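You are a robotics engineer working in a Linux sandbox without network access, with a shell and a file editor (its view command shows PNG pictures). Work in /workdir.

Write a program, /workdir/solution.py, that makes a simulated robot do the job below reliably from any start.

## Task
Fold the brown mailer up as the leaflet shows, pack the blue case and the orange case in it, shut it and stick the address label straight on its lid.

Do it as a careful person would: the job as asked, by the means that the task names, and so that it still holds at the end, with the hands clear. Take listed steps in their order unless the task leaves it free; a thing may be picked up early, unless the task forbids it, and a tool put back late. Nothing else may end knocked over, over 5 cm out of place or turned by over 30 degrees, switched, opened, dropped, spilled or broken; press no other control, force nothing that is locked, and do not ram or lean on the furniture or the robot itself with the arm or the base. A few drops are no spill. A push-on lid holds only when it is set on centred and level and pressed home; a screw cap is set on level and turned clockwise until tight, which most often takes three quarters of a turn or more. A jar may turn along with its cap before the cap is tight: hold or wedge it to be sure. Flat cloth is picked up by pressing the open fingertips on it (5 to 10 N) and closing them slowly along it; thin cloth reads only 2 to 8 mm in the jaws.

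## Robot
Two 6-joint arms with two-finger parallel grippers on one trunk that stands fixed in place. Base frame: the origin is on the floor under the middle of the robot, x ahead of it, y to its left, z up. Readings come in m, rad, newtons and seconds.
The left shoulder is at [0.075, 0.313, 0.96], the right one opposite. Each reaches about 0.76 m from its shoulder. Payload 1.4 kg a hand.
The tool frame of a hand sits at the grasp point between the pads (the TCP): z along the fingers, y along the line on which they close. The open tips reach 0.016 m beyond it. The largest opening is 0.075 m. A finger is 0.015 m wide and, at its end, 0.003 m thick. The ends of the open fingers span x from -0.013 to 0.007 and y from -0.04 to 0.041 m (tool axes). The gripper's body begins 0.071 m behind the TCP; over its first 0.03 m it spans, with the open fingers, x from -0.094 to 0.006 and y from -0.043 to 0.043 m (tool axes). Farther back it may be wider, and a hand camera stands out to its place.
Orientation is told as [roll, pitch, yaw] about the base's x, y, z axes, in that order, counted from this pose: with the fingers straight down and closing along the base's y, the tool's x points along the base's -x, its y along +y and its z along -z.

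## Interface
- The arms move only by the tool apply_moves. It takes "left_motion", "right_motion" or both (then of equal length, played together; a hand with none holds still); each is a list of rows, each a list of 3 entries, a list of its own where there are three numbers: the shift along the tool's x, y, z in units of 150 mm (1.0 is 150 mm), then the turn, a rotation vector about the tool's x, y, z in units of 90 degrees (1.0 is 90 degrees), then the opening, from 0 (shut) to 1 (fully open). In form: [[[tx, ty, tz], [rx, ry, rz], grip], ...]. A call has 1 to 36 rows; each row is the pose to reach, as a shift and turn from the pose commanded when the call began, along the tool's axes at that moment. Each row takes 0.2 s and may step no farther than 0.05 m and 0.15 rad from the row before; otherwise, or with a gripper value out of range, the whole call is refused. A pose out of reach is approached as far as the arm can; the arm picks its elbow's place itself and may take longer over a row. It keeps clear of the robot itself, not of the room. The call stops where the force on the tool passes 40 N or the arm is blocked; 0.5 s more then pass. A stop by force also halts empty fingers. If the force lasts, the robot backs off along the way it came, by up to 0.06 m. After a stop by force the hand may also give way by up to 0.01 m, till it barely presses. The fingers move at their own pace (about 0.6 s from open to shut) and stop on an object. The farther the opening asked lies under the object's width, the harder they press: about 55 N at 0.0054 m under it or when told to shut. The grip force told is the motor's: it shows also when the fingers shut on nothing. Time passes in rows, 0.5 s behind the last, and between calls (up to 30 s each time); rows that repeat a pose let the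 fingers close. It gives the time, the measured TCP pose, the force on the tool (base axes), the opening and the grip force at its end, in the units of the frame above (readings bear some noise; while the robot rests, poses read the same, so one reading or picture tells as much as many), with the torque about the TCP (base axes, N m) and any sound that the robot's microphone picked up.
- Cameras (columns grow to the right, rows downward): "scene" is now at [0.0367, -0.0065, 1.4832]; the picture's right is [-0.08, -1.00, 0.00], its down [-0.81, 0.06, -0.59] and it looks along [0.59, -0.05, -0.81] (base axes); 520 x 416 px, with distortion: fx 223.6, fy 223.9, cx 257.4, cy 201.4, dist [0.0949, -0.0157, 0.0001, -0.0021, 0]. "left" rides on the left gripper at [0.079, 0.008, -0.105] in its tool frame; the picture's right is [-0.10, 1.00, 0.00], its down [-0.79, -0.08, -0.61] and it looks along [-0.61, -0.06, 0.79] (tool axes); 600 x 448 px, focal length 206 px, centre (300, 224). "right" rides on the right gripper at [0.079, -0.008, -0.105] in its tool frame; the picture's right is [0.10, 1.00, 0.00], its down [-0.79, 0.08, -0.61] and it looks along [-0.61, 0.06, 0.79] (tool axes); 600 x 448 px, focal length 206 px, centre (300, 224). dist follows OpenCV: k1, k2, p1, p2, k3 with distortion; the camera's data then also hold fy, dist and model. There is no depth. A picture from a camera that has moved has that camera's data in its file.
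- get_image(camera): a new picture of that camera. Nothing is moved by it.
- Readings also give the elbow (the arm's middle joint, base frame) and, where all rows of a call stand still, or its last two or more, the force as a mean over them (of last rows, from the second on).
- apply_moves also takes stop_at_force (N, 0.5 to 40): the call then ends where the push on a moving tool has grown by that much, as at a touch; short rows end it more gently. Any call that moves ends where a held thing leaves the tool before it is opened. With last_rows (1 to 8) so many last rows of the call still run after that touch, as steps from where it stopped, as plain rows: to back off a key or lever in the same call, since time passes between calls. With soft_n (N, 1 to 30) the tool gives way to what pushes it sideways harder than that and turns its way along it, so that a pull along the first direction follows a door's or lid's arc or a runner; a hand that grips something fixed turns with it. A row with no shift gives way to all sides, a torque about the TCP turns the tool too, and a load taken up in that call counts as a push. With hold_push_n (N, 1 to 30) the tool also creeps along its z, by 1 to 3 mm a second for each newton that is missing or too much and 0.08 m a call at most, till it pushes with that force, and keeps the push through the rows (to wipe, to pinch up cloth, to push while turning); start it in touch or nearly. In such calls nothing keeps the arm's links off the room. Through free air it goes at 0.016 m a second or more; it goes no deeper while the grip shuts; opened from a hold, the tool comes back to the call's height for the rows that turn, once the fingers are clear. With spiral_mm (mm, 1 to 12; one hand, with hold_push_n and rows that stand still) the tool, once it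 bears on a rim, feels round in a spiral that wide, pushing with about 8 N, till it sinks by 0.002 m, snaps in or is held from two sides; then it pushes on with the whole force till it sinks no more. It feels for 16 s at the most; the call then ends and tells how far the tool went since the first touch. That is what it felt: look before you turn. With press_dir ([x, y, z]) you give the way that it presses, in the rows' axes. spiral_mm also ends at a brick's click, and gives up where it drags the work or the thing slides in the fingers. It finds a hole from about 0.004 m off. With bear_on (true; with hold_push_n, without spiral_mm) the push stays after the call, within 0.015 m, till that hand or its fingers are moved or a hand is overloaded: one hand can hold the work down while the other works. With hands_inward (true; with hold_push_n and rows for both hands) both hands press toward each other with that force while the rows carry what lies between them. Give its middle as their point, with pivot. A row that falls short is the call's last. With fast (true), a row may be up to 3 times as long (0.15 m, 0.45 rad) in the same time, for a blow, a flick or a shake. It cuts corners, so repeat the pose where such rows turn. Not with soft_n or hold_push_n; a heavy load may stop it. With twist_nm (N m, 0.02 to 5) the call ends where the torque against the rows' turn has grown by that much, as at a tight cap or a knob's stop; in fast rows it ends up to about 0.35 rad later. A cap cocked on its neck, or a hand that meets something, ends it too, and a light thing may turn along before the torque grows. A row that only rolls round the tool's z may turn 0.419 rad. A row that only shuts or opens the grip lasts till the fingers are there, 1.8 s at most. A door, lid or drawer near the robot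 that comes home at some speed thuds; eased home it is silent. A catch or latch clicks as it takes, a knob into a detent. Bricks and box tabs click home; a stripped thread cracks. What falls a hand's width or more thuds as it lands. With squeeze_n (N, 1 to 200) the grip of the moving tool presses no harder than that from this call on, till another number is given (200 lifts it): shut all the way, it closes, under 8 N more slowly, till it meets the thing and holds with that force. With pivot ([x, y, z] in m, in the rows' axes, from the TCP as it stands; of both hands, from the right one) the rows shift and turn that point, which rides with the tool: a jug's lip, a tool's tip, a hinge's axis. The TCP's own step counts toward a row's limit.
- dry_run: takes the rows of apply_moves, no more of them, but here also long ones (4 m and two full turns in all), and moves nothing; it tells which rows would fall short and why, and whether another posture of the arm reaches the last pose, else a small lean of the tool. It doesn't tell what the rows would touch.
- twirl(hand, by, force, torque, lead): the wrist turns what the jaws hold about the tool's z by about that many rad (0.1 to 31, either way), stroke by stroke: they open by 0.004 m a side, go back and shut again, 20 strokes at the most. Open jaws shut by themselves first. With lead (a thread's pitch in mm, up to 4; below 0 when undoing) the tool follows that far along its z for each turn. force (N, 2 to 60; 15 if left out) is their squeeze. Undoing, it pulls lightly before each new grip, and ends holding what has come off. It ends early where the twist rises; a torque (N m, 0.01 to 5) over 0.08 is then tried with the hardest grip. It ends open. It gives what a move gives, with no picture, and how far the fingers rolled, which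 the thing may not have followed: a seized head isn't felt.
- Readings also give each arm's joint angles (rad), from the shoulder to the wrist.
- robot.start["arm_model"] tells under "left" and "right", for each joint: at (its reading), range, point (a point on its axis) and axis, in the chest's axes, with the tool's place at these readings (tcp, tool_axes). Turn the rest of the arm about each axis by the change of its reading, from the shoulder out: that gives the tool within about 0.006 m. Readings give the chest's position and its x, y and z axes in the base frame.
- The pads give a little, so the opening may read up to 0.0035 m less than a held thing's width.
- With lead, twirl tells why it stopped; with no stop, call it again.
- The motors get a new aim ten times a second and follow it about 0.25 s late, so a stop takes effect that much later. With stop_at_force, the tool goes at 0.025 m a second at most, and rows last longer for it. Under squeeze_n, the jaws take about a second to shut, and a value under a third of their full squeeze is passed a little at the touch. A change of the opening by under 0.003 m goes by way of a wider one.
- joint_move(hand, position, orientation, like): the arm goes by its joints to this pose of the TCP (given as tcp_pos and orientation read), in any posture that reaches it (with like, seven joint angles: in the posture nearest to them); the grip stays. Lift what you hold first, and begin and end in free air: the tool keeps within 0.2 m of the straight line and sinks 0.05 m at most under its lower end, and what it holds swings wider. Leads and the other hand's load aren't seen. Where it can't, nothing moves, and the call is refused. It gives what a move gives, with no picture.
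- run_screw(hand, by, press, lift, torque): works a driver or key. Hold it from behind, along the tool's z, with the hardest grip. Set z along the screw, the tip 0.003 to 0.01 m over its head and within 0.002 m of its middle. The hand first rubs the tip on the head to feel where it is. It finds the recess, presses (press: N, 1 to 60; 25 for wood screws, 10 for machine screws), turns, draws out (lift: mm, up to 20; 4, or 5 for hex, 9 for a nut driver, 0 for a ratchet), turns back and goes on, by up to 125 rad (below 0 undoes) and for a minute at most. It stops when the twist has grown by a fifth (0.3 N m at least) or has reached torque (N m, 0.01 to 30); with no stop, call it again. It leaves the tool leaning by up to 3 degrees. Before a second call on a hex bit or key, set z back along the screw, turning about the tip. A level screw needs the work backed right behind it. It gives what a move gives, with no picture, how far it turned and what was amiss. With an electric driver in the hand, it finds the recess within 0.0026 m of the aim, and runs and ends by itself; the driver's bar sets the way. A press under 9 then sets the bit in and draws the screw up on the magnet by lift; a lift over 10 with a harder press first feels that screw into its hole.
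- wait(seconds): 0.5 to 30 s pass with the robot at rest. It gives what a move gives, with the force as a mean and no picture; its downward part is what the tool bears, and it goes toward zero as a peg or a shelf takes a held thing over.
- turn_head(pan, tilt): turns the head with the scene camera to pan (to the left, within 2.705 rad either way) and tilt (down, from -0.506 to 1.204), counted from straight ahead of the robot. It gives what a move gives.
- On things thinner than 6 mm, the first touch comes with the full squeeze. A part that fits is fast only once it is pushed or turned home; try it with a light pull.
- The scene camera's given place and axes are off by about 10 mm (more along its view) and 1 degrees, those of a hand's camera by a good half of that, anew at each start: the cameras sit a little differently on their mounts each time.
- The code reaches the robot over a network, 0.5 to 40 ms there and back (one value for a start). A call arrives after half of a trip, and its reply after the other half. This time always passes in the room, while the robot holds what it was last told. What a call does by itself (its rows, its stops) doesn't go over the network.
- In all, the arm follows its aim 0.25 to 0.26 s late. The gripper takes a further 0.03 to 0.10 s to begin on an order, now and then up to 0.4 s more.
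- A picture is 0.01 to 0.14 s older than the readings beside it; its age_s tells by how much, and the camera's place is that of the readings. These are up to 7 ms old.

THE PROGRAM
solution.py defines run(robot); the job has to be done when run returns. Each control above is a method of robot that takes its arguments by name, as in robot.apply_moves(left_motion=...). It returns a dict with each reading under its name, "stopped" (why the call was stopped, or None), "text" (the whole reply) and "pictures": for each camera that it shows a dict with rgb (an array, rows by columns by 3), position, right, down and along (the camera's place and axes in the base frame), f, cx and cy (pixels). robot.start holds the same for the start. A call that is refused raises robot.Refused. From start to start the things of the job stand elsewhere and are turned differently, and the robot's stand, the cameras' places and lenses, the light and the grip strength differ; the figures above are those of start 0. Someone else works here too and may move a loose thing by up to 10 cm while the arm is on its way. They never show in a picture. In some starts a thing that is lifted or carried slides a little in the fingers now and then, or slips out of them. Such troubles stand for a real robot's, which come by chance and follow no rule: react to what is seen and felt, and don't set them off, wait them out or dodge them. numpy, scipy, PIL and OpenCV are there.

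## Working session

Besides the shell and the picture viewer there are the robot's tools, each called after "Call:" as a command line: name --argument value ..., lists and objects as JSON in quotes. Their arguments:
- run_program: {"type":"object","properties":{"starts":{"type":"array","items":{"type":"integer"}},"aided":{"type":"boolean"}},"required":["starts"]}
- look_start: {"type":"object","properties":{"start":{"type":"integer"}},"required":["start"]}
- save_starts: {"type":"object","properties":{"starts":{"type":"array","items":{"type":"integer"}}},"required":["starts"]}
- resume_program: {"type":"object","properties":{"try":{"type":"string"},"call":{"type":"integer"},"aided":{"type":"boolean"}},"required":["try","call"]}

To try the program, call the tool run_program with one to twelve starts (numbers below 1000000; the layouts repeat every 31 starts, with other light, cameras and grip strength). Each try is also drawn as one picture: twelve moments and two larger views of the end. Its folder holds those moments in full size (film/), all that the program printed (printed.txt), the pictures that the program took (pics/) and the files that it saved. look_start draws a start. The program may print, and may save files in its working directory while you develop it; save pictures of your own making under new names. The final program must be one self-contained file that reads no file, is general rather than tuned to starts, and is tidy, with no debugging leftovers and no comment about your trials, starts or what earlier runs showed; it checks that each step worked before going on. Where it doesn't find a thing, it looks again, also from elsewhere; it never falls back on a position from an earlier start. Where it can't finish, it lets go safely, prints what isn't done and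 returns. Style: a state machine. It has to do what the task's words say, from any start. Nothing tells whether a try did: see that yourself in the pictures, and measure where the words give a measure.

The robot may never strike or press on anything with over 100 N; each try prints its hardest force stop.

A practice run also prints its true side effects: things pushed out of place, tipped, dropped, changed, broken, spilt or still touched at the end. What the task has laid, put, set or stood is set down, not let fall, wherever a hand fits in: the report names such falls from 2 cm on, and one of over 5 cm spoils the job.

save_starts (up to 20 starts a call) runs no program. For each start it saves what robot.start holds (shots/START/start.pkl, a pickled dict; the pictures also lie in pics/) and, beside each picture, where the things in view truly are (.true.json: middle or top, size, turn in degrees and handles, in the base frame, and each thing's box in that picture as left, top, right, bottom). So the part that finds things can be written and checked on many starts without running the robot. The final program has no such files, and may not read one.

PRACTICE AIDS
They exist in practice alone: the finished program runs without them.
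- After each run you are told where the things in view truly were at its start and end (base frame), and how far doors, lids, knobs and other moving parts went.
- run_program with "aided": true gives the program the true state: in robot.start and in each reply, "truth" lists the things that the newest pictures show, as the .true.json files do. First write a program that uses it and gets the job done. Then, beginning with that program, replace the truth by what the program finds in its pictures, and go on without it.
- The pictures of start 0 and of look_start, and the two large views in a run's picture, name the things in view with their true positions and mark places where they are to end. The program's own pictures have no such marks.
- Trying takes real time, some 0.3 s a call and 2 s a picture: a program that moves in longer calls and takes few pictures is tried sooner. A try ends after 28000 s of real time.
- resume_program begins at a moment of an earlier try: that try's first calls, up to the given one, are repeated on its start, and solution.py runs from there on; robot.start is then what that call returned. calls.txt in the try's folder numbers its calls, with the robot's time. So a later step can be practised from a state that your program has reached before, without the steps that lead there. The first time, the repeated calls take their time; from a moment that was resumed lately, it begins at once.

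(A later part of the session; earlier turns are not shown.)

```bash
cd /workdir; sed -n 1,290p dev/x.py
```

```text
# ---- dev helpers
import pickle
np.set_printoptions(precision=1,suppress=True,linewidth=220)
LOG=open('log.txt','a')
def log(*a): print(*a,file=LOG,flush=True)
def true_mailer(r):
    f={}; m=None
    for t in r.get('truth',[]):
        if 'now' in t and 'mailer' in t['name']:
            n=t['name'][13:].replace('wall top','top').replace(' wall','').replace('lid wing','wing').replace('lid tuck flap','flap').replace('tuck ','').replace('lid flap','flap'); f[n]=t['now']*DEG
        if t['name']=='brown mailer': m=t
    if m is None: return None
    M=Mailer(m['centre'][0],m['centre'][1],m['yaw']*DEG,f); M.z=m['centre'][2]-0.741; M.tilt=m['tilt']; M.seen=f; return M
short=lambda n:''.join(w[0] for w in n.split()) if ' ' in n else n
class X(Rig):
    def __init__(s,robot,cal=None):
        super().__init__(robot); s.L=[robot.start]; s.m=None
        if cal:
            for h in HANDS:
                x=np.array(cal[h]); a=s[h]; a.offsets,a.shift,a.mount_p,a.mount_R=x[:6],x[6:9],x[9:12],rot(x[12:15]); a.resync(a.goal.grip)
    def take(s,r):
        super().take(r); s.L.append(r)
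        for l in r['text'].split('\n'):
            if l and (':' not in l or any(k in l for k in('reach','sound','heard','click','stop'))) and 'so far' not in l: log('   >>',l[:230])
    def pic(s,c):
        r=s.robot.get_image(camera=c); s.L.append(r); return r['pictures'][c]
    def see(s):
        M=true_mailer(s.L[-1])
        if s.m is not None: M.folds=s.m.folds|M.seen
        s.m=M; return s.m
    def rep(s,tag,h=None,finger=0):
        M=true_mailer(s.L[-1]); m=s.m; o=[tag]
        if h: a=s[h]; o+=[h[0],'tip',m.own(a.tip(finger)),'lag',m.own(a.pose[0])-m.own(a.goal.p),'F',(a.force@rot_z(m.yaw)).round(),'g%.1f/%.0f'%(a.gap*1000,s.reply[h+'_grip_force'])]
        if M: o+=[' '.join('%s %.0f'%(short(k),v/DEG) if abs(v)>8*DEG else '%s %.1f'%(short(k),v/DEG) for k,v in sorted(M.seen.items()) if abs(v)>1.5*DEG or short(k) in s.watch),'| m %.0f %.0f %.0f'%(*m.own(M.middle)[:2],wrap(M.yaw-m.yaw)/DEG),'z%.0f t%d'%(M.z*1000,M.tilt) if M.tilt or M.z>0.0015 else '']
        B=[arm_balls(k,Way(*s[k].pose,s[k].gap/OPENING)) for k in HANDS]
        if all(x is not None for x in B) and gap_between(*B)<0.02: o.append('HANDS %.0f'%(gap_between(*B)*1000))
        log(*o)
    watch=()
    blocks={}
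    def space(s,h,m='now',but=()):
        return Space(s[h],{k:v for k,v in s.blocks.items() if k not in but},s.m if m=='now' else m,Way(*s[OTHER[h]].pose,s[OTHER[h]].goal.grip))
    def mv(s,h,*ways,check=True,**k):
        sp=s.space(h,m=None)
        for w in ways:
            g=sp.gaps(w); g.pop('table'); n=min(g,key=g.get)
            if g[n]<0.006 and check: log('   CHECK',h,n,'%.0f'%(g[n]*1000),'at',s.m.own(w.p).round())
        return s.move({h:list(ways)},**k)
    def go(s,h,w,**k):
        sp=s.space(h,**k); g=sp.gaps(w); n=min(g,key=g.get)
        if g[n]<0.004: log('   tight goal',h,n,'%.0f'%(g[n]*1000))
        return s.move({h:sp.route(s[h].goal,w)},step=0.045,turn=0.14)
    def travel(s,goals):
        for h,w in goals.items(): s.go(h,w)
    def park(s,*hs):
        s.travel({h:PARK[h] for h in hs or HANDS})
    def look(s):
        s.pic('scene'); s.see()
        for t in s.L[-1]['truth']:
            if t['name'].endswith(' case'): s.blocks[t['name']]=Block([*t['centre'][:2],t['foot_top_z'][1]],t['size'][:2],t['yaw']*DEG)
        return s.m
    def keep(s,name):
        pickle.dump({h:s[h].__dict__|{'goal':s[h].goal.__dict__} for h in HANDS}|{'blocks':{k:v.__dict__ for k,v in s.blocks.items()},'m':(s.m.x,s.m.y,s.m.yaw,s.m.folds)},open(name+'.pkl','wb'))
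        log('kept',name,'t',s.reply['time'])
    def restore(s,path):
        d=pickle.load(open(path,'rb')); s.m=Mailer(*d['m']); s.L.append(s.robot.start); s.blocks={k:Block(**v) for k,v in d['blocks'].items()}
        for h in HANDS:
            s[h].__dict__.update(d[h]); s[h].update(s.robot.start); s[h].goal=Way(**d[h]['goal'])
CAL={
13 : {'left': [-0.01341, -0.00435, 0.01973, -0.08834, -0.01949, 0.02271, -0.01828, -0.00077, 0.00343, -0.00102, -0.00514, -0.00043, 0.00178, 0.0021, 0.00702], 'right': [0.01374, 0.00751, -0.00225, -0.00973, 0.02368, -0.03102, -0.0014, -0.00084, 0.00358, 0.00233, -0.00568, -0.0125, -0.00222, -0.00245, 0.00243]} ,
26 : {'left': [-0.00039, 0.00156, 0.00638, -0.02354, 0.00656, -0.01602, -0.00381, 0.00096, 0.00055, -0.00261, -0.00337, 0.00038, -0.00731, -0.01059, -0.00729], 'right': [0.00598, 0.00073, 0.00699, -0.05113, 0.03329, 0.0428, -0.01007, 0.00103, 0.00346, -0.00158, 0.00299, 0.0092, 3e-05, -0.00954, -0.01232]} ,
7 : {'left': [-0.00855, -0.00104, 0.01366, -0.03072, -0.00226, 0.01915, -0.00601, -0.00146, 0.00286, -0.00479, -0.00495, 0.00958, 7e-05, -0.01451, -0.00249], 'right': [0.00426, 0.0061, -0.00251, -0.04505, 0.02008, 0.00428, -0.01015, -6e-05, 0.00068, -0.01244, 0.00529, 0.0188, 0.00578, -0.0007, 0.00324]} ,
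}

def lean(beta,toward):
    """finger direction when the wrist leans by beta (deg) toward an azimuth (deg)"""
    return [-np.sin(beta*DEG)*np.cos(toward*DEG),-np.sin(beta*DEG)*np.sin(toward*DEG),-np.cos(beta*DEG)]
def drag(b,to,pts=None,R=None,F=6):
    m=b.see(); a=wrap(to[2]*DEG-m.yaw); mid=Mailer(0,0,m.yaw+a/2)
    pts=pts or {h:mid.own(mid.middle+[0,0.088*SIDE[h],0])[:2] for h in HANDS}
    R=R or {h:aim(lean(25,SIDE[h]*125),[-1,0,0]) for h in HANDS}
    at=lambda h,k,z=3:Mailer(m.x+(to[0]-m.x)*k,m.y+(to[1]-m.y)*k,m.yaw+a*k).at(*pts[h],z)
    W=lambda h,k,z=3,F=0,mu=0:at_tip(at(h,k,z),R[h],0,push=mu*F*unit(at(h,k+.01)-at(h,k))-F*EZ)
    b.travel({h:W(h,0,70) for h in HANDS}); b.move({h:[W(h,0,8),W(h,0,3,F)] for h in HANDS},step=0.015)
    n=int(max(np.linalg.norm(at(h,1)-at(h,0)) for h in HANDS)/0.012)+1
    b.move({h:[W(h,k,3,F,0.62) for k in np.linspace(0,1.04,n+1)] for h in HANDS},rest=1)
    b.move({h:[W(h,1.04,3,F),W(h,1.04),W(h,1.04,70)] for h in HANDS}); m=b.see(); log('dragged',to,m.x,m.y,m.yaw/DEG)
def hold(b,h,x,y,R,F=16,g=0.0,z=3):
    w=at_tip(b.m.at(x,y,z),R,g)
    b.go(h,w.but([0,0,.025])); b.move({h:[w.but([0,0,.01]),w.but([0,0,.004]),w,w.but(push=[0,0,-2]),w.but(push=[0,0,-F])]},step=0.008,ramp=3); b.rep('hold',h); b.see()
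def unhold(b,h,up=0.03):
    w=b[h].goal.but(push=[0,0,0]); b.move({h:[w,w.but([0,0,up])]},ramp=5)
def ear_way(m,h,wall,th,ph,r,psi,gam,g,off=0,y=74,N=0,T=0,down=0):
    """outer pad's end at r along the ear (off below its middle plane); tool plane at psi"""
    s=-SIDE[h]; k=1 if wall=='back' else -1; ear='%s %s ear'%(h,wall)
    Re,t=m.folded({wall:th*DEG,ear:ph*DEG}).frames()[ear]; Rp=m.folded({wall:th*DEG,ear:psi*DEG}).frames()[ear][0]
    c,n=np.cos(gam*DEG),np.sin(gam*DEG); R=Rp@aim([-s*c,-k*n,0],[s*n,-k*c,0]); f=-np.sign(R[:,1]@Rp[:,2])
    w=at_tip(Re@(np.array([s*(80+r),k*y,1.5-off])/1000)+t,R,g,f,push=Re@[-s*N,0,T]-down*EZ); w.f=f; return w
def tool(m,az,el,roll=0,cam=1):
    """finger axis from tip to wrist at azimuth az / elevation el (mailer frame); roll 0: pads face up/down; cam +1: camera at az+90"""
    d=np.array([np.cos(el*DEG)*np.cos(az*DEG),np.cos(el*DEG)*np.sin(az*DEG),np.sin(el*DEG)])
    c=cam*np.array([-np.sin(az*DEG),np.cos(az*DEG),0]); up=np.cross(d,c)*cam
    return m.aim(-d,c*np.cos(roll*DEG)+up*np.sin(roll*DEG))
def lower(R): return -np.sign(R[2,1])
def wall_pt(m,wall,x,r,th,off=0):
    k=1 if wall=='back' else -1; t=th*DEG; off=off+1.5
    return m.at(x,k*(49.4+r*np.cos(t)+off*np.sin(t)),1.5+r*np.sin(t)-off*np.cos(t))
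def scoop_ear(b,h,wall,az=0,cam=-1):
    """lift an ear by friction, then slide the lower finger in under it and under the wall's end"""
    m=b.m; s=-SIDE[h]; k=1 if wall=='back' else -1; A=lambda a:a if s>0 else 180-a; cam=cam*s
    def W(th,r,B,off=0,N=0,down=0,y=72,T=0,g=.6,a=0):
        t=th*DEG; R=tool(m,A(a*k),90-B,0,cam)
        return at_tip(m.at(s*(80+r*np.cos(t)+off*np.sin(t)),k*y,1.5+r*np.sin(t)-off*np.cos(t)),R,g,lower(R),push=m.way(s*(-N*np.cos(t)-T*np.sin(t)),0,T*np.cos(t)-N*np.sin(t)-down))
    mv=lambda *w,**k: b.move({h:list(w)},**k); f=lower(W(0,0,8).R)
    b.travel({h:W(0,54,8,-40)}); N=5
    for top in (18,24,36):
        mv(W(0,54,8,-6),W(0,54,8,0,down=2),W(0,44,8,0,N=2,down=3),W(0,44,8,0,N=N,down=3),step=0.01)
        mv(*[W(th,44,8,1,N=N,T=0.05*min(th,12+0.5*(th-12))) for th in (top/3,top*2/3,top)],rest=1); b.rep('ear up',h,f)
        mv(W(12,44,8,1,N=N-1),W(12,56,8),W(0,56,8,-12)); b.rep('  released',h,f)
    mv(W(5,56,40),W(0,54,40,down=2),W(0,38,45,down=2,N=1,y=74),step=0.01); b.rep('under ear',h,f)
    mv(W(0,25,52,down=2,N=1,y=80,g=.6,a=az/2),W(0,10,56,down=2,N=2,y=88,g=.6,a=az),step=0.01); b.rep('under ear',h,f)
    mv(W(0,-12,56,down=2,N=5,y=90,g=.6,a=az),step=0.008); b.rep('under wall',h,f)
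def wall_way(m,wall,x,r,th,R,g,off=0,F=0,down=0):
    k=1 if wall=='back' else -1; t=th*DEG
    return at_tip(wall_pt(m,wall,x,r,th,off),R,g,lower(R) if g else 0,push=m.way(0,-k*F*np.sin(t),F*np.cos(t)-down))
def stiffness(h,w):
    p,R,points,axes=chain(h,joints_for(h,w.p,w.R)); J=np.cross(axes,p+R[:,2]*TIP-points)
    return np.linalg.inv(J.T@(J/STIFFNESS[:,None]))
def stroke(b,h,ways,frames,limit=8,gain=0.7,tag=None,every=1,extra=None,finger=0):
    extra=np.zeros(3) if extra is None else extra
    for i,(w,Q) in enumerate(zip(ways,frames)):
        b.move({h:w.but(push=w.push+Q@extra)},step=0.015)
        a=b[h]; err=w.p+w.R[:,2]*TIP-a.pose[0]-a.pose[1][:,2]*TIP
        extra=extra+gain*Q.T@stiffness(h,w)@err; extra*=min(1,limit/np.linalg.norm(extra))
        if tag and (i%every==0 or i==len(ways)-1): b.rep('%s %s f%s'%(tag,i,Q.T@w.push+extra),h,finger)
    return extra
def edge_way(m,h,wall,th,r,B,x,g,off=0,N=0,T=0,down=0,cam=None):
    """lower pad's end r from a wall's crease, off outside its middle plane; the hand leans B away from the crease"""
    k=1 if wall=='back' else -1; t=th*DEG; R=m.aim(lean(B,90*k),[-1,0,0] if cam is None else cam); f=np.sign(R[:,1]@m.way(0,k,-0.001)) if g else 0
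    w=at_tip(m.at(x,k*(49.4+r*np.cos(t)+off*np.sin(t)),1.5+r*np.sin(t)-off*np.cos(t)),R,g,f,push=m.way(0,-k*(N*np.cos(t)+T*np.sin(t)),T*np.cos(t)-N*np.sin(t)-down)); w.f=f; return w
def scoop_flap(b,h,x=0):
    m=b.m; W=lambda z,r,B,g=.6,**k: edge_way(m,h,'back',0,r,B,x,g,-z,**k); f=W(0,0,8).f; mv=lambda *w,**k: b.move({h:list(w)},**k)
    b.travel({h:W(30,209,8)})
    mv(W(6,209,8),W(0,209,8,down=2),W(0,198.6,8,N=2,down=3),W(0,198.6,8,N=4,down=3),step=0.01); b.rep('in',h,f)
    mv(W(10,198,8,N=4,T=.3),W(24,197,8,N=4,T=.6),rest=1); b.rep('up',h,f)
    mv(W(10,198,8,N=3),W(8,210,8)); b.rep('released',h,f)
    mv(W(5,212,42),W(0,208,42,down=2),W(0,190,45,down=2,N=1.5),W(0,180,48,down=2,N=2),step=0.01); b.rep('under',h,f)
def on_panel(m,name,x,y,z=1.5):
    R,t=m.frames()[name]; return R@np.array([x,y,z])/1000+t,R
def flap_way(m,th,r,B,g=.6,x=-40,off=0,N=0,T=0,down=0,front=0,lid=None):
    M=m.folded({'back':th*DEG,'lid':(min(th,12) if lid is None else lid)*DEG}); p,Q=on_panel(M,'flap',x,49.4+r,1.5-off)
    c=m.at(0,-49.4,1.5); F=rot(m.way(front*DEG,0,0)); p=c+F@(p-c); Q=F@Q
    R=m.aim(lean(B,90),[-1,0,0]); f=np.sign(R[:,1]@m.way(0,1,-0.001))
    w=at_tip(p,R,g,f,push=Q@[0,-N,T]-down*EZ); w.f=f; return w

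ROOM13={'switches':Block([0.59,0.65,0.83],[0.08,0.52],0),'chart':Block([0.755,0.66,1.0],[0.09,0.46],0),'leaflet':Block([0.82,-0.02,1.0],[0.06,0.36],0),'feeder':Block([0.559,-0.33,0.815],[0.12,0.118],-79*DEG)}
def move_case(b,name,x,y,yaw):
    h='left'; c=b.blocks[name]; sp=b.space(h,but=[name]); best=None
    for flip in (0,np.pi):
      for end in (yaw*DEG,yaw*DEG+np.pi):
        for tilt,side in [(t,s) for t in (0,-12,12,-24,24,-36,36) for s in (0,-9,9)]:
            W=[at_tip(np.array([*p,TABLE+0.004+abs(tilt)*1e-4+abs(side)*4e-4]),rot_z(a+flip+np.pi/2)@DOWN@rot_x(side*DEG)@rot_y(tilt*DEG),0.85) for p,a in((c.top[:2],c.yaw),((x,y),end))]
            g=min(min(sp.gap(w.but([0,0,z]),['table','front','floor']) for z in(0,0.04)) for w in W)
            sc=min(g,0.02)-abs(tilt)*1e-4-abs(side)*5e-4-abs(wrap(end-c.yaw))*1e-3
            if best is None or sc>best[0]: best=sc,(tilt,side),W
    log(name,best[:2]); a,z=best[2]
    b.go(h,a.but([0,0,0.05])); b.move({h:a},step=0.02); b.move({h:a.but(grip=0)},rest=1,squeeze_n=20); log('gap',b[h].gap)
    b.move({h:[a.but([0,0,0.03],0)]+sp.line(a.but([0,0,0.03],0),z.but([0,0,0.03],0))+[z.but([0,0,0.008],0),z.but(grip=0)]},step=0.025,rest=1)
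    b.move({h:[z,z.but([0,0,0.001]),z.but([0,0,0.06])]},squeeze_n=200); b.blocks[name]=Block([x,y,0.757],c.size,yaw*DEG)
SPOTS=[(x*s,y) for s in(1,-1) for x,y in((110,0),(110,30),(110,-30),(170,0),(100,-75),(55,-75),(100,75),(50,130),(50,175),(95,160),(40,222),(55,0))]+[(0,-70),(0,222),(0,150)]
def slide_step(b,to,F=6):
    m=b.m; a=wrap(to.yaw-m.yaw); mid=lambda k:Mailer(m.x+(to.x-m.x)*k,m.y+(to.y-m.y)*k,m.yaw+a*k)
    R={h:aim(lean(20,SIDE[h]*135),[-1,0,0]) for h in HANDS}
    W=lambda h,p,k,z=3,F=0,mu=0:at_tip(mid(k).at(*p,z),R[h],0,push=mu*F*unit(mid(k+.01).at(*p,0)-mid(k).at(*p,0)+1e-9)-F*EZ)
    ok={h:[p for p in SPOTS if all(Space(b[h],b.blocks).gap(W(h,p,k),['table'])>0.012 and mid(k).at(*p,0)[0]>0.33 for k in(0,.5,1))] for h in HANDS}
    pairs=sorted(((p,q) for p in ok['left'] for q in ok['right']),key=lambda pq:-min(min((mid(k).at(*pq[0],0)-mid(k).at(*pq[1],0))[1] for k in(0,1)),0.3))
    p,q=pairs[0]; pts={'left':p,'right':q}
    for h in HANDS: b.go(h,W(h,pts[h],0,45))
    b.move({h:[W(h,pts[h],0,8),W(h,pts[h],0,3,F)] for h in HANDS},step=0.015)
    n=int(max(np.linalg.norm(mid(1).at(*pts[h],0)-mid(0).at(*pts[h],0)) for h in HANDS)/0.012)+1
    b.move({h:[W(h,pts[h],k,3,F,0.62) for k in np.linspace(0,1,n+1)] for h in HANDS},rest=1)
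    lag={h:(b[h].tip()-mid(1).at(*pts[h],3))*1000 for h in HANDS}
    b.move({h:[W(h,pts[h],1,3,F),W(h,pts[h],1),W(h,pts[h],1,45)] for h in HANDS}); m=b.see(); log('slid',pts,'to %.3f %.3f %.0f got %.3f %.3f %.0f'%(to.x,to.y,to.yaw/DEG,m.x,m.y,m.yaw/DEG),lag)
def slide(b,x,y,yaw):
    goal=Mailer(x,y,yaw*DEG); c=goal.at(0,40,0)
    for _ in range(7):
        m=b.m; a=wrap(goal.yaw-m.yaw)
        if abs(a)<3*DEG and np.hypot(m.x-x,m.y-y)<0.01: return
        a=m.yaw+a/np.ceil(abs(a)/(50*DEG)+1e-9); p=c-rot_z(a)@[0,0.04,0]
        slide_step(b,Mailer(p[0],p[1],a))
FAKE=False
def lid_way(m,th,r,B,g=.6,x=0,off=0,N=0,T=0,down=0,cam=(-1,0,0),az=90):
    """finger end at flat distance r from the back crease, lid and flap bent elastically"""
    M=m.folded({'back':th*DEG,'lid':min(th*.55,9)*DEG,'flap':min(th*.17,3)*DEG}); n='back' if r<55 else 'lid' if r<151 else 'flap'
    p,Q=on_panel(M,n,x,49.4+r,1.5-off); u=unit(p-m.at(x,49.4,1.5)); v=np.cross(m.way(1,0,0),u)
    R=m.aim(lean(B,az),cam); f=np.sign(R[:,1]@m.way(0,1,-0.001)) if g else 0
    w=at_tip(p,R,g,f,push=-N*u+T*v-down*EZ); w.f=f; return w
def toolq(m,az,el,gam=0,cam=1,roll=0):
    """as tool(), then swung by gam about the pads' normal toward the camera side"""
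    return tool(m,az,el,roll,cam)@rot_y(-gam*DEG)
def chain_way(m,h,th,r,B,gam=0,off=0,g=0.6,N=0,T=0,down=0,y=-24):
    """lower pad's end r from the side crease along the straight chain at th"""
    s=-SIDE[h]; t=th*DEG; R=toolq(m,90-90*s,90-B,gam,-s); f=lower(R) if B<=89 else 0
    if B<0: f=lower(toolq(m,90-90*s,80,gam,-s))
    w=at_tip(m.at(s*(83.3+r*np.cos(t)+off*np.sin(t)),y,1.5+r*np.sin(t)-off*np.cos(t)),R,g,f,push=m.way(-s*(N*np.cos(t)+T*np.sin(t)),0,T*np.cos(t)-N*np.sin(t)-down)); w.f=f; return w
def front_way(m,th,r,el,gam=30,x=20,off=0,g=0.3,T=0,N=0,down=0,az=-90):
    t=th*DEG; R=toolq(m,az,el,gam,1); f=lower(toolq(m,az,45,gam,1))
    w=at_tip(wall_pt(m,'front',x,r,th,off-1.5),R,g,f,push=m.way(0,N*np.cos(t)+T*np.sin(t),T*np.cos(t)-N*np.sin(t)-down)); w.f=f; return w

def scoop_chain(b,h):
    m=b.m; W=lambda *a,**k:chain_way(m,h,*a,**k); f=W(0,0,10).f
    b.go(h,W(0,123,10,off=-25))
    b.mv(h,W(0,122,10,off=-5),W(0,122,10,down=1.5),W(0,115,10,N=2,down=2),W(0,115,10,N=3.5,down=2),step=0.007,ramp=1)
    b.mv(h,W(0,115,10,N=3),W(9,115,10,N=3,T=.5),W(3,115,10,N=2),W(3,124,10),step=0.01); b.rep('released',h,f)
    b.mv(h,W(3,128,42),step=0.02); b.mv(h,W(0,124,42,down=1.2),W(0,112,42,N=1,down=1.2),W(0,110,45,N=2,down=1),W(2,106,58,N=2),W(2,98,58,N=2),step=0.005,ramp=1); b.rep('under',h,f)
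    return W
def plate_way(m,th,r,el,gam=30,x=20,off=0,g=0.3,T=0,N=0,down=0,az=-90,y0=49.4,f=None):
    """lower pad's end under a plate that turns about the line y0"""
    t=th*DEG; R=toolq(m,az,el,gam,1); f=lower(toolq(m,az,45,gam,1)) if f is None else f
    w=at_tip(m.at(x,y0-r*np.cos(t)-off*np.sin(t),1.5+r*np.sin(t)-off*np.cos(t)),R,g,f,push=m.way(0,N*np.cos(t)+T*np.sin(t),T*np.cos(t)-N*np.sin(t)-down)); w.f=f; return w
def leanings(leans=(0,15,28,40),step=30,cams=45):
    return [(B,aim(lean(B,a),[np.cos(c*DEG),np.sin(c*DEG),0])) for B in leans for a in(range(0,360,step) if B else [0]) for c in range(0,360,cams)]
def choose(b,h,cands,states,but=(),cap=0.02,tag=''):
    """cands: (cost, [way per state]); states: (mailer, other way)"""
    sp=[Space(b[h],b.blocks,m,o) for m,o in states]; best=(-9,None,None)
    for cost,ws in sorted(cands,key=lambda c:c[0]):
        if cap-cost<=best[0]: break
        if min(b[h].joint_margin(w) for w in ws)*0.4-cost<best[0]: continue
        g=cap; why='ok'
        for i,(s,w) in enumerate(zip(sp,ws)):
            G={k:v for k,v in s.gaps(w).items() if k not in but}; n=min(G,key=G.get)
            if G[n]<g: g,why=G[n],(i,n)
            if g-cost<best[0]: break
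        else: best=(g-cost,ws,(g,why))
    R=best[1][0].R; d=-R[:,2]
    log('chose',tag,h,'gap %.0f'%(best[2][0]*1000),best[2][1],'lean %.0f az %.0f cam %.0f'%(np.arccos(d[2])/DEG,np.arctan2(d[1],d[0])/DEG,np.arctan2(R[1,0],R[0,0])/DEG)); return best[1]
def now(b,h): return Way(*b[h].pose,b[h].goal.grip)
def hold_at(b,h,x,y,states,panel,F=16):
    p=b.m.at(x,y,3); ws=choose(b,h,[(B*1e-4,[at_tip(p+[0,0,0.001],R)]*len(states)) for B,R in leanings()],states,but=('table',)+panel,tag='hold')
    m=b.m; hold(b,h,x,y,ws[0].R,F); b.m=Mailer(m.x,m.y,m.yaw,b.m.folds)
def pinch_chain(b,h):
    m=b.m; W=lambda *a,**k:chain_way(m,h,*a,**k); f=W(0,0,10).f
    b.go(h,W(0,123,10,off=-25))
    b.mv(h,W(0,122,10,off=-5),W(0,122,10,down=1.5),W(0,115,10,N=2,down=2),W(0,115,10,N=3.5,down=2),step=0.007,ramp=1)
    b.mv(h,W(0,115,10,N=3),W(9,115,10,N=3,T=.5),W(3,115,10,N=2),W(3,124,10),step=0.01); b.rep('released',h,f)
    b.mv(h,W(3,128,42,g=.3),step=0.02); V=lambda *a,**k:W(*a,g=.3,**k)
    b.mv(h,V(0,124,42,down=1.2),V(0,112,42,N=1,down=1.2),V(0,110,45,N=2,down=1),V(2,106,60,N=2),V(3,98,60,N=2),step=0.005,ramp=1); b.rep('under',h,f)
    b.mv(h,V(12,98,62,N=2,T=.5),V(12,96,62,N=2,T=.5),step=0.008); b.rep('up',h,f)
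    tip=b[h].tip(f); R=b[h].goal.R
    b.mv(h,at_tip(tip,R,.3,f,push=m.way(SIDE[h]*1,0,0.5)),at_tip(tip,R,0.04,f,push=[0,0,.5])); b.mv(h,b[h].goal.but(grip=0),rest=1); b.rep('pinched',h,f)
    return W
def turned(w,c,v,shift=(0,0,0),**k):
    Q=rot(v); return Way(c+Q@(w.p-c)+shift,Q@w.R,k.get('grip',w.grip),k.get('push',w.push))
def where(b,*names):
    for t in b.L[-1]['truth']:
        for n in names:
            if t['name']=='brown mailer '+n: log('   at',n,b.m.own(np.array(t['centre'])))
def wall_pinch(m,th,r=25,x=32,gam=30,g=0,down=0,T=0,up=0):
    """pinch on the front wall, tips r from the crease"""
    t=th*DEG; return at_tip(wall_pt(m,'front',x,r,th,-1.5)+EZ*up,toolq(m,-90,th,gam,1),g,push=m.way(0,T*np.sin(t),T*np.cos(t)-down))
def plate_pinch(m,th,phi,r=16,x=29,gam=20,g=0,push=(0,0),up=0):
    """pinch on the front wall while the floor stands at th about the back crease"""
    t,u=th*DEG,(th+phi)*DEG
    return at_tip(m.at(x,49.4-98.8*np.cos(t)-r*np.cos(u),1.5+98.8*np.sin(t)+r*np.sin(u)+up),toolq(m,-90,th+phi,gam,np.sign(x)),g,push=m.way(0,*push))
def about_crease(m,yaw,y0=49.4,to=None):
    c=m.at(0,y0,0) if to is None else np.array([*to,TABLE]); p=c-rot_z(yaw*DEG)@[0,y0/1000,0]; return Mailer(p[0],p[1],yaw*DEG)
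def plane(b):
    T={t['name'][13:]:np.array(t['centre']) for t in b.L[-1]['truth'] if 'centre' in t and t['name'].startswith('brown')}
    ref={'front wall':(0,-76.7),'left front ear':(-102,-76),'right front ear':(102,-76),'':(0,0),'back wall':(0,77),'left back ear':(-102,76),'right back ear':(102,76)}
    k=[n for n in ref if n in T]; A=np.array([[*ref[n],0] for n in k])/1000; B=np.array([T[n] for n in k])
    Q=Rotation.align_vectors(B-B.mean(0),A-A.mean(0))[0].as_matrix(); c=B.mean(0)-Q@A.mean(0); own=rot_z(-b.m.yaw)@Q
    log('   plane',len(k),'centre',b.m.own(c),'yaw/roll/pitch',Rotation.from_matrix(own).as_euler('ZYX')/DEG,'front45',b.m.own(c+Q@[.045,-.104,0])); return c,Q
def ear_tip(m,h,wall,phi,r=31,up=27,off=4.5):
    s=-SIDE[h]; k=1 if wall=='back' else -1; n='%s %s ear'%(h,wall); M=m.folded({n:phi*DEG}); p,Q=on_panel(M,n,s*(80+r),k*(49.4+up),-off); return p,Q,M,n
def pick(b,h,pts,states,touch,cands,tag='',cap=0.015,g=0,free=0):
    best=(-9,); sps=[Space(b[h],b.blocks,M,now(b,OTHER[h])) for M in states]
    for cost,R in sorted(cands,key=lambda c:c[0]):
        if cap-cost<=best[0]: break
        ws=[at_tip(p,R,g) for p in pts]
        if min(b[h].joint_margin(w) for w in ws)*0.4-cost<best[0]: continue
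        lo,why=cap,'ok'
        for i,(sp,w) in enumerate(zip(sps,ws)):
            G={k:v+((0.014 if i>=free else 0.005) if k in touch else 0) for k,v in sp.gaps(w).items()}; n=min(G,key=G.get)
            if G[n]<lo: lo,why=G[n],(i,n)
            if lo-cost<best[0]: break
        else: best=(lo-cost,R,lo,why)
    R=best[1]; d=-R[:,2]@rot_z(b.m.yaw); c=R[:,0]@rot_z(b.m.yaw)
    log('picked',tag,h,'gap %.0f'%(best[2]*1000),best[3],'own lean %.0f az %.0f cam %.0f'%(np.arccos(d[2])/DEG,np.arctan2(d[1],d[0])/DEG,np.arctan2(c[1],c[0])/DEG)); return R
def fold_ear(b,h,wall,top=158,T=1.3):
```

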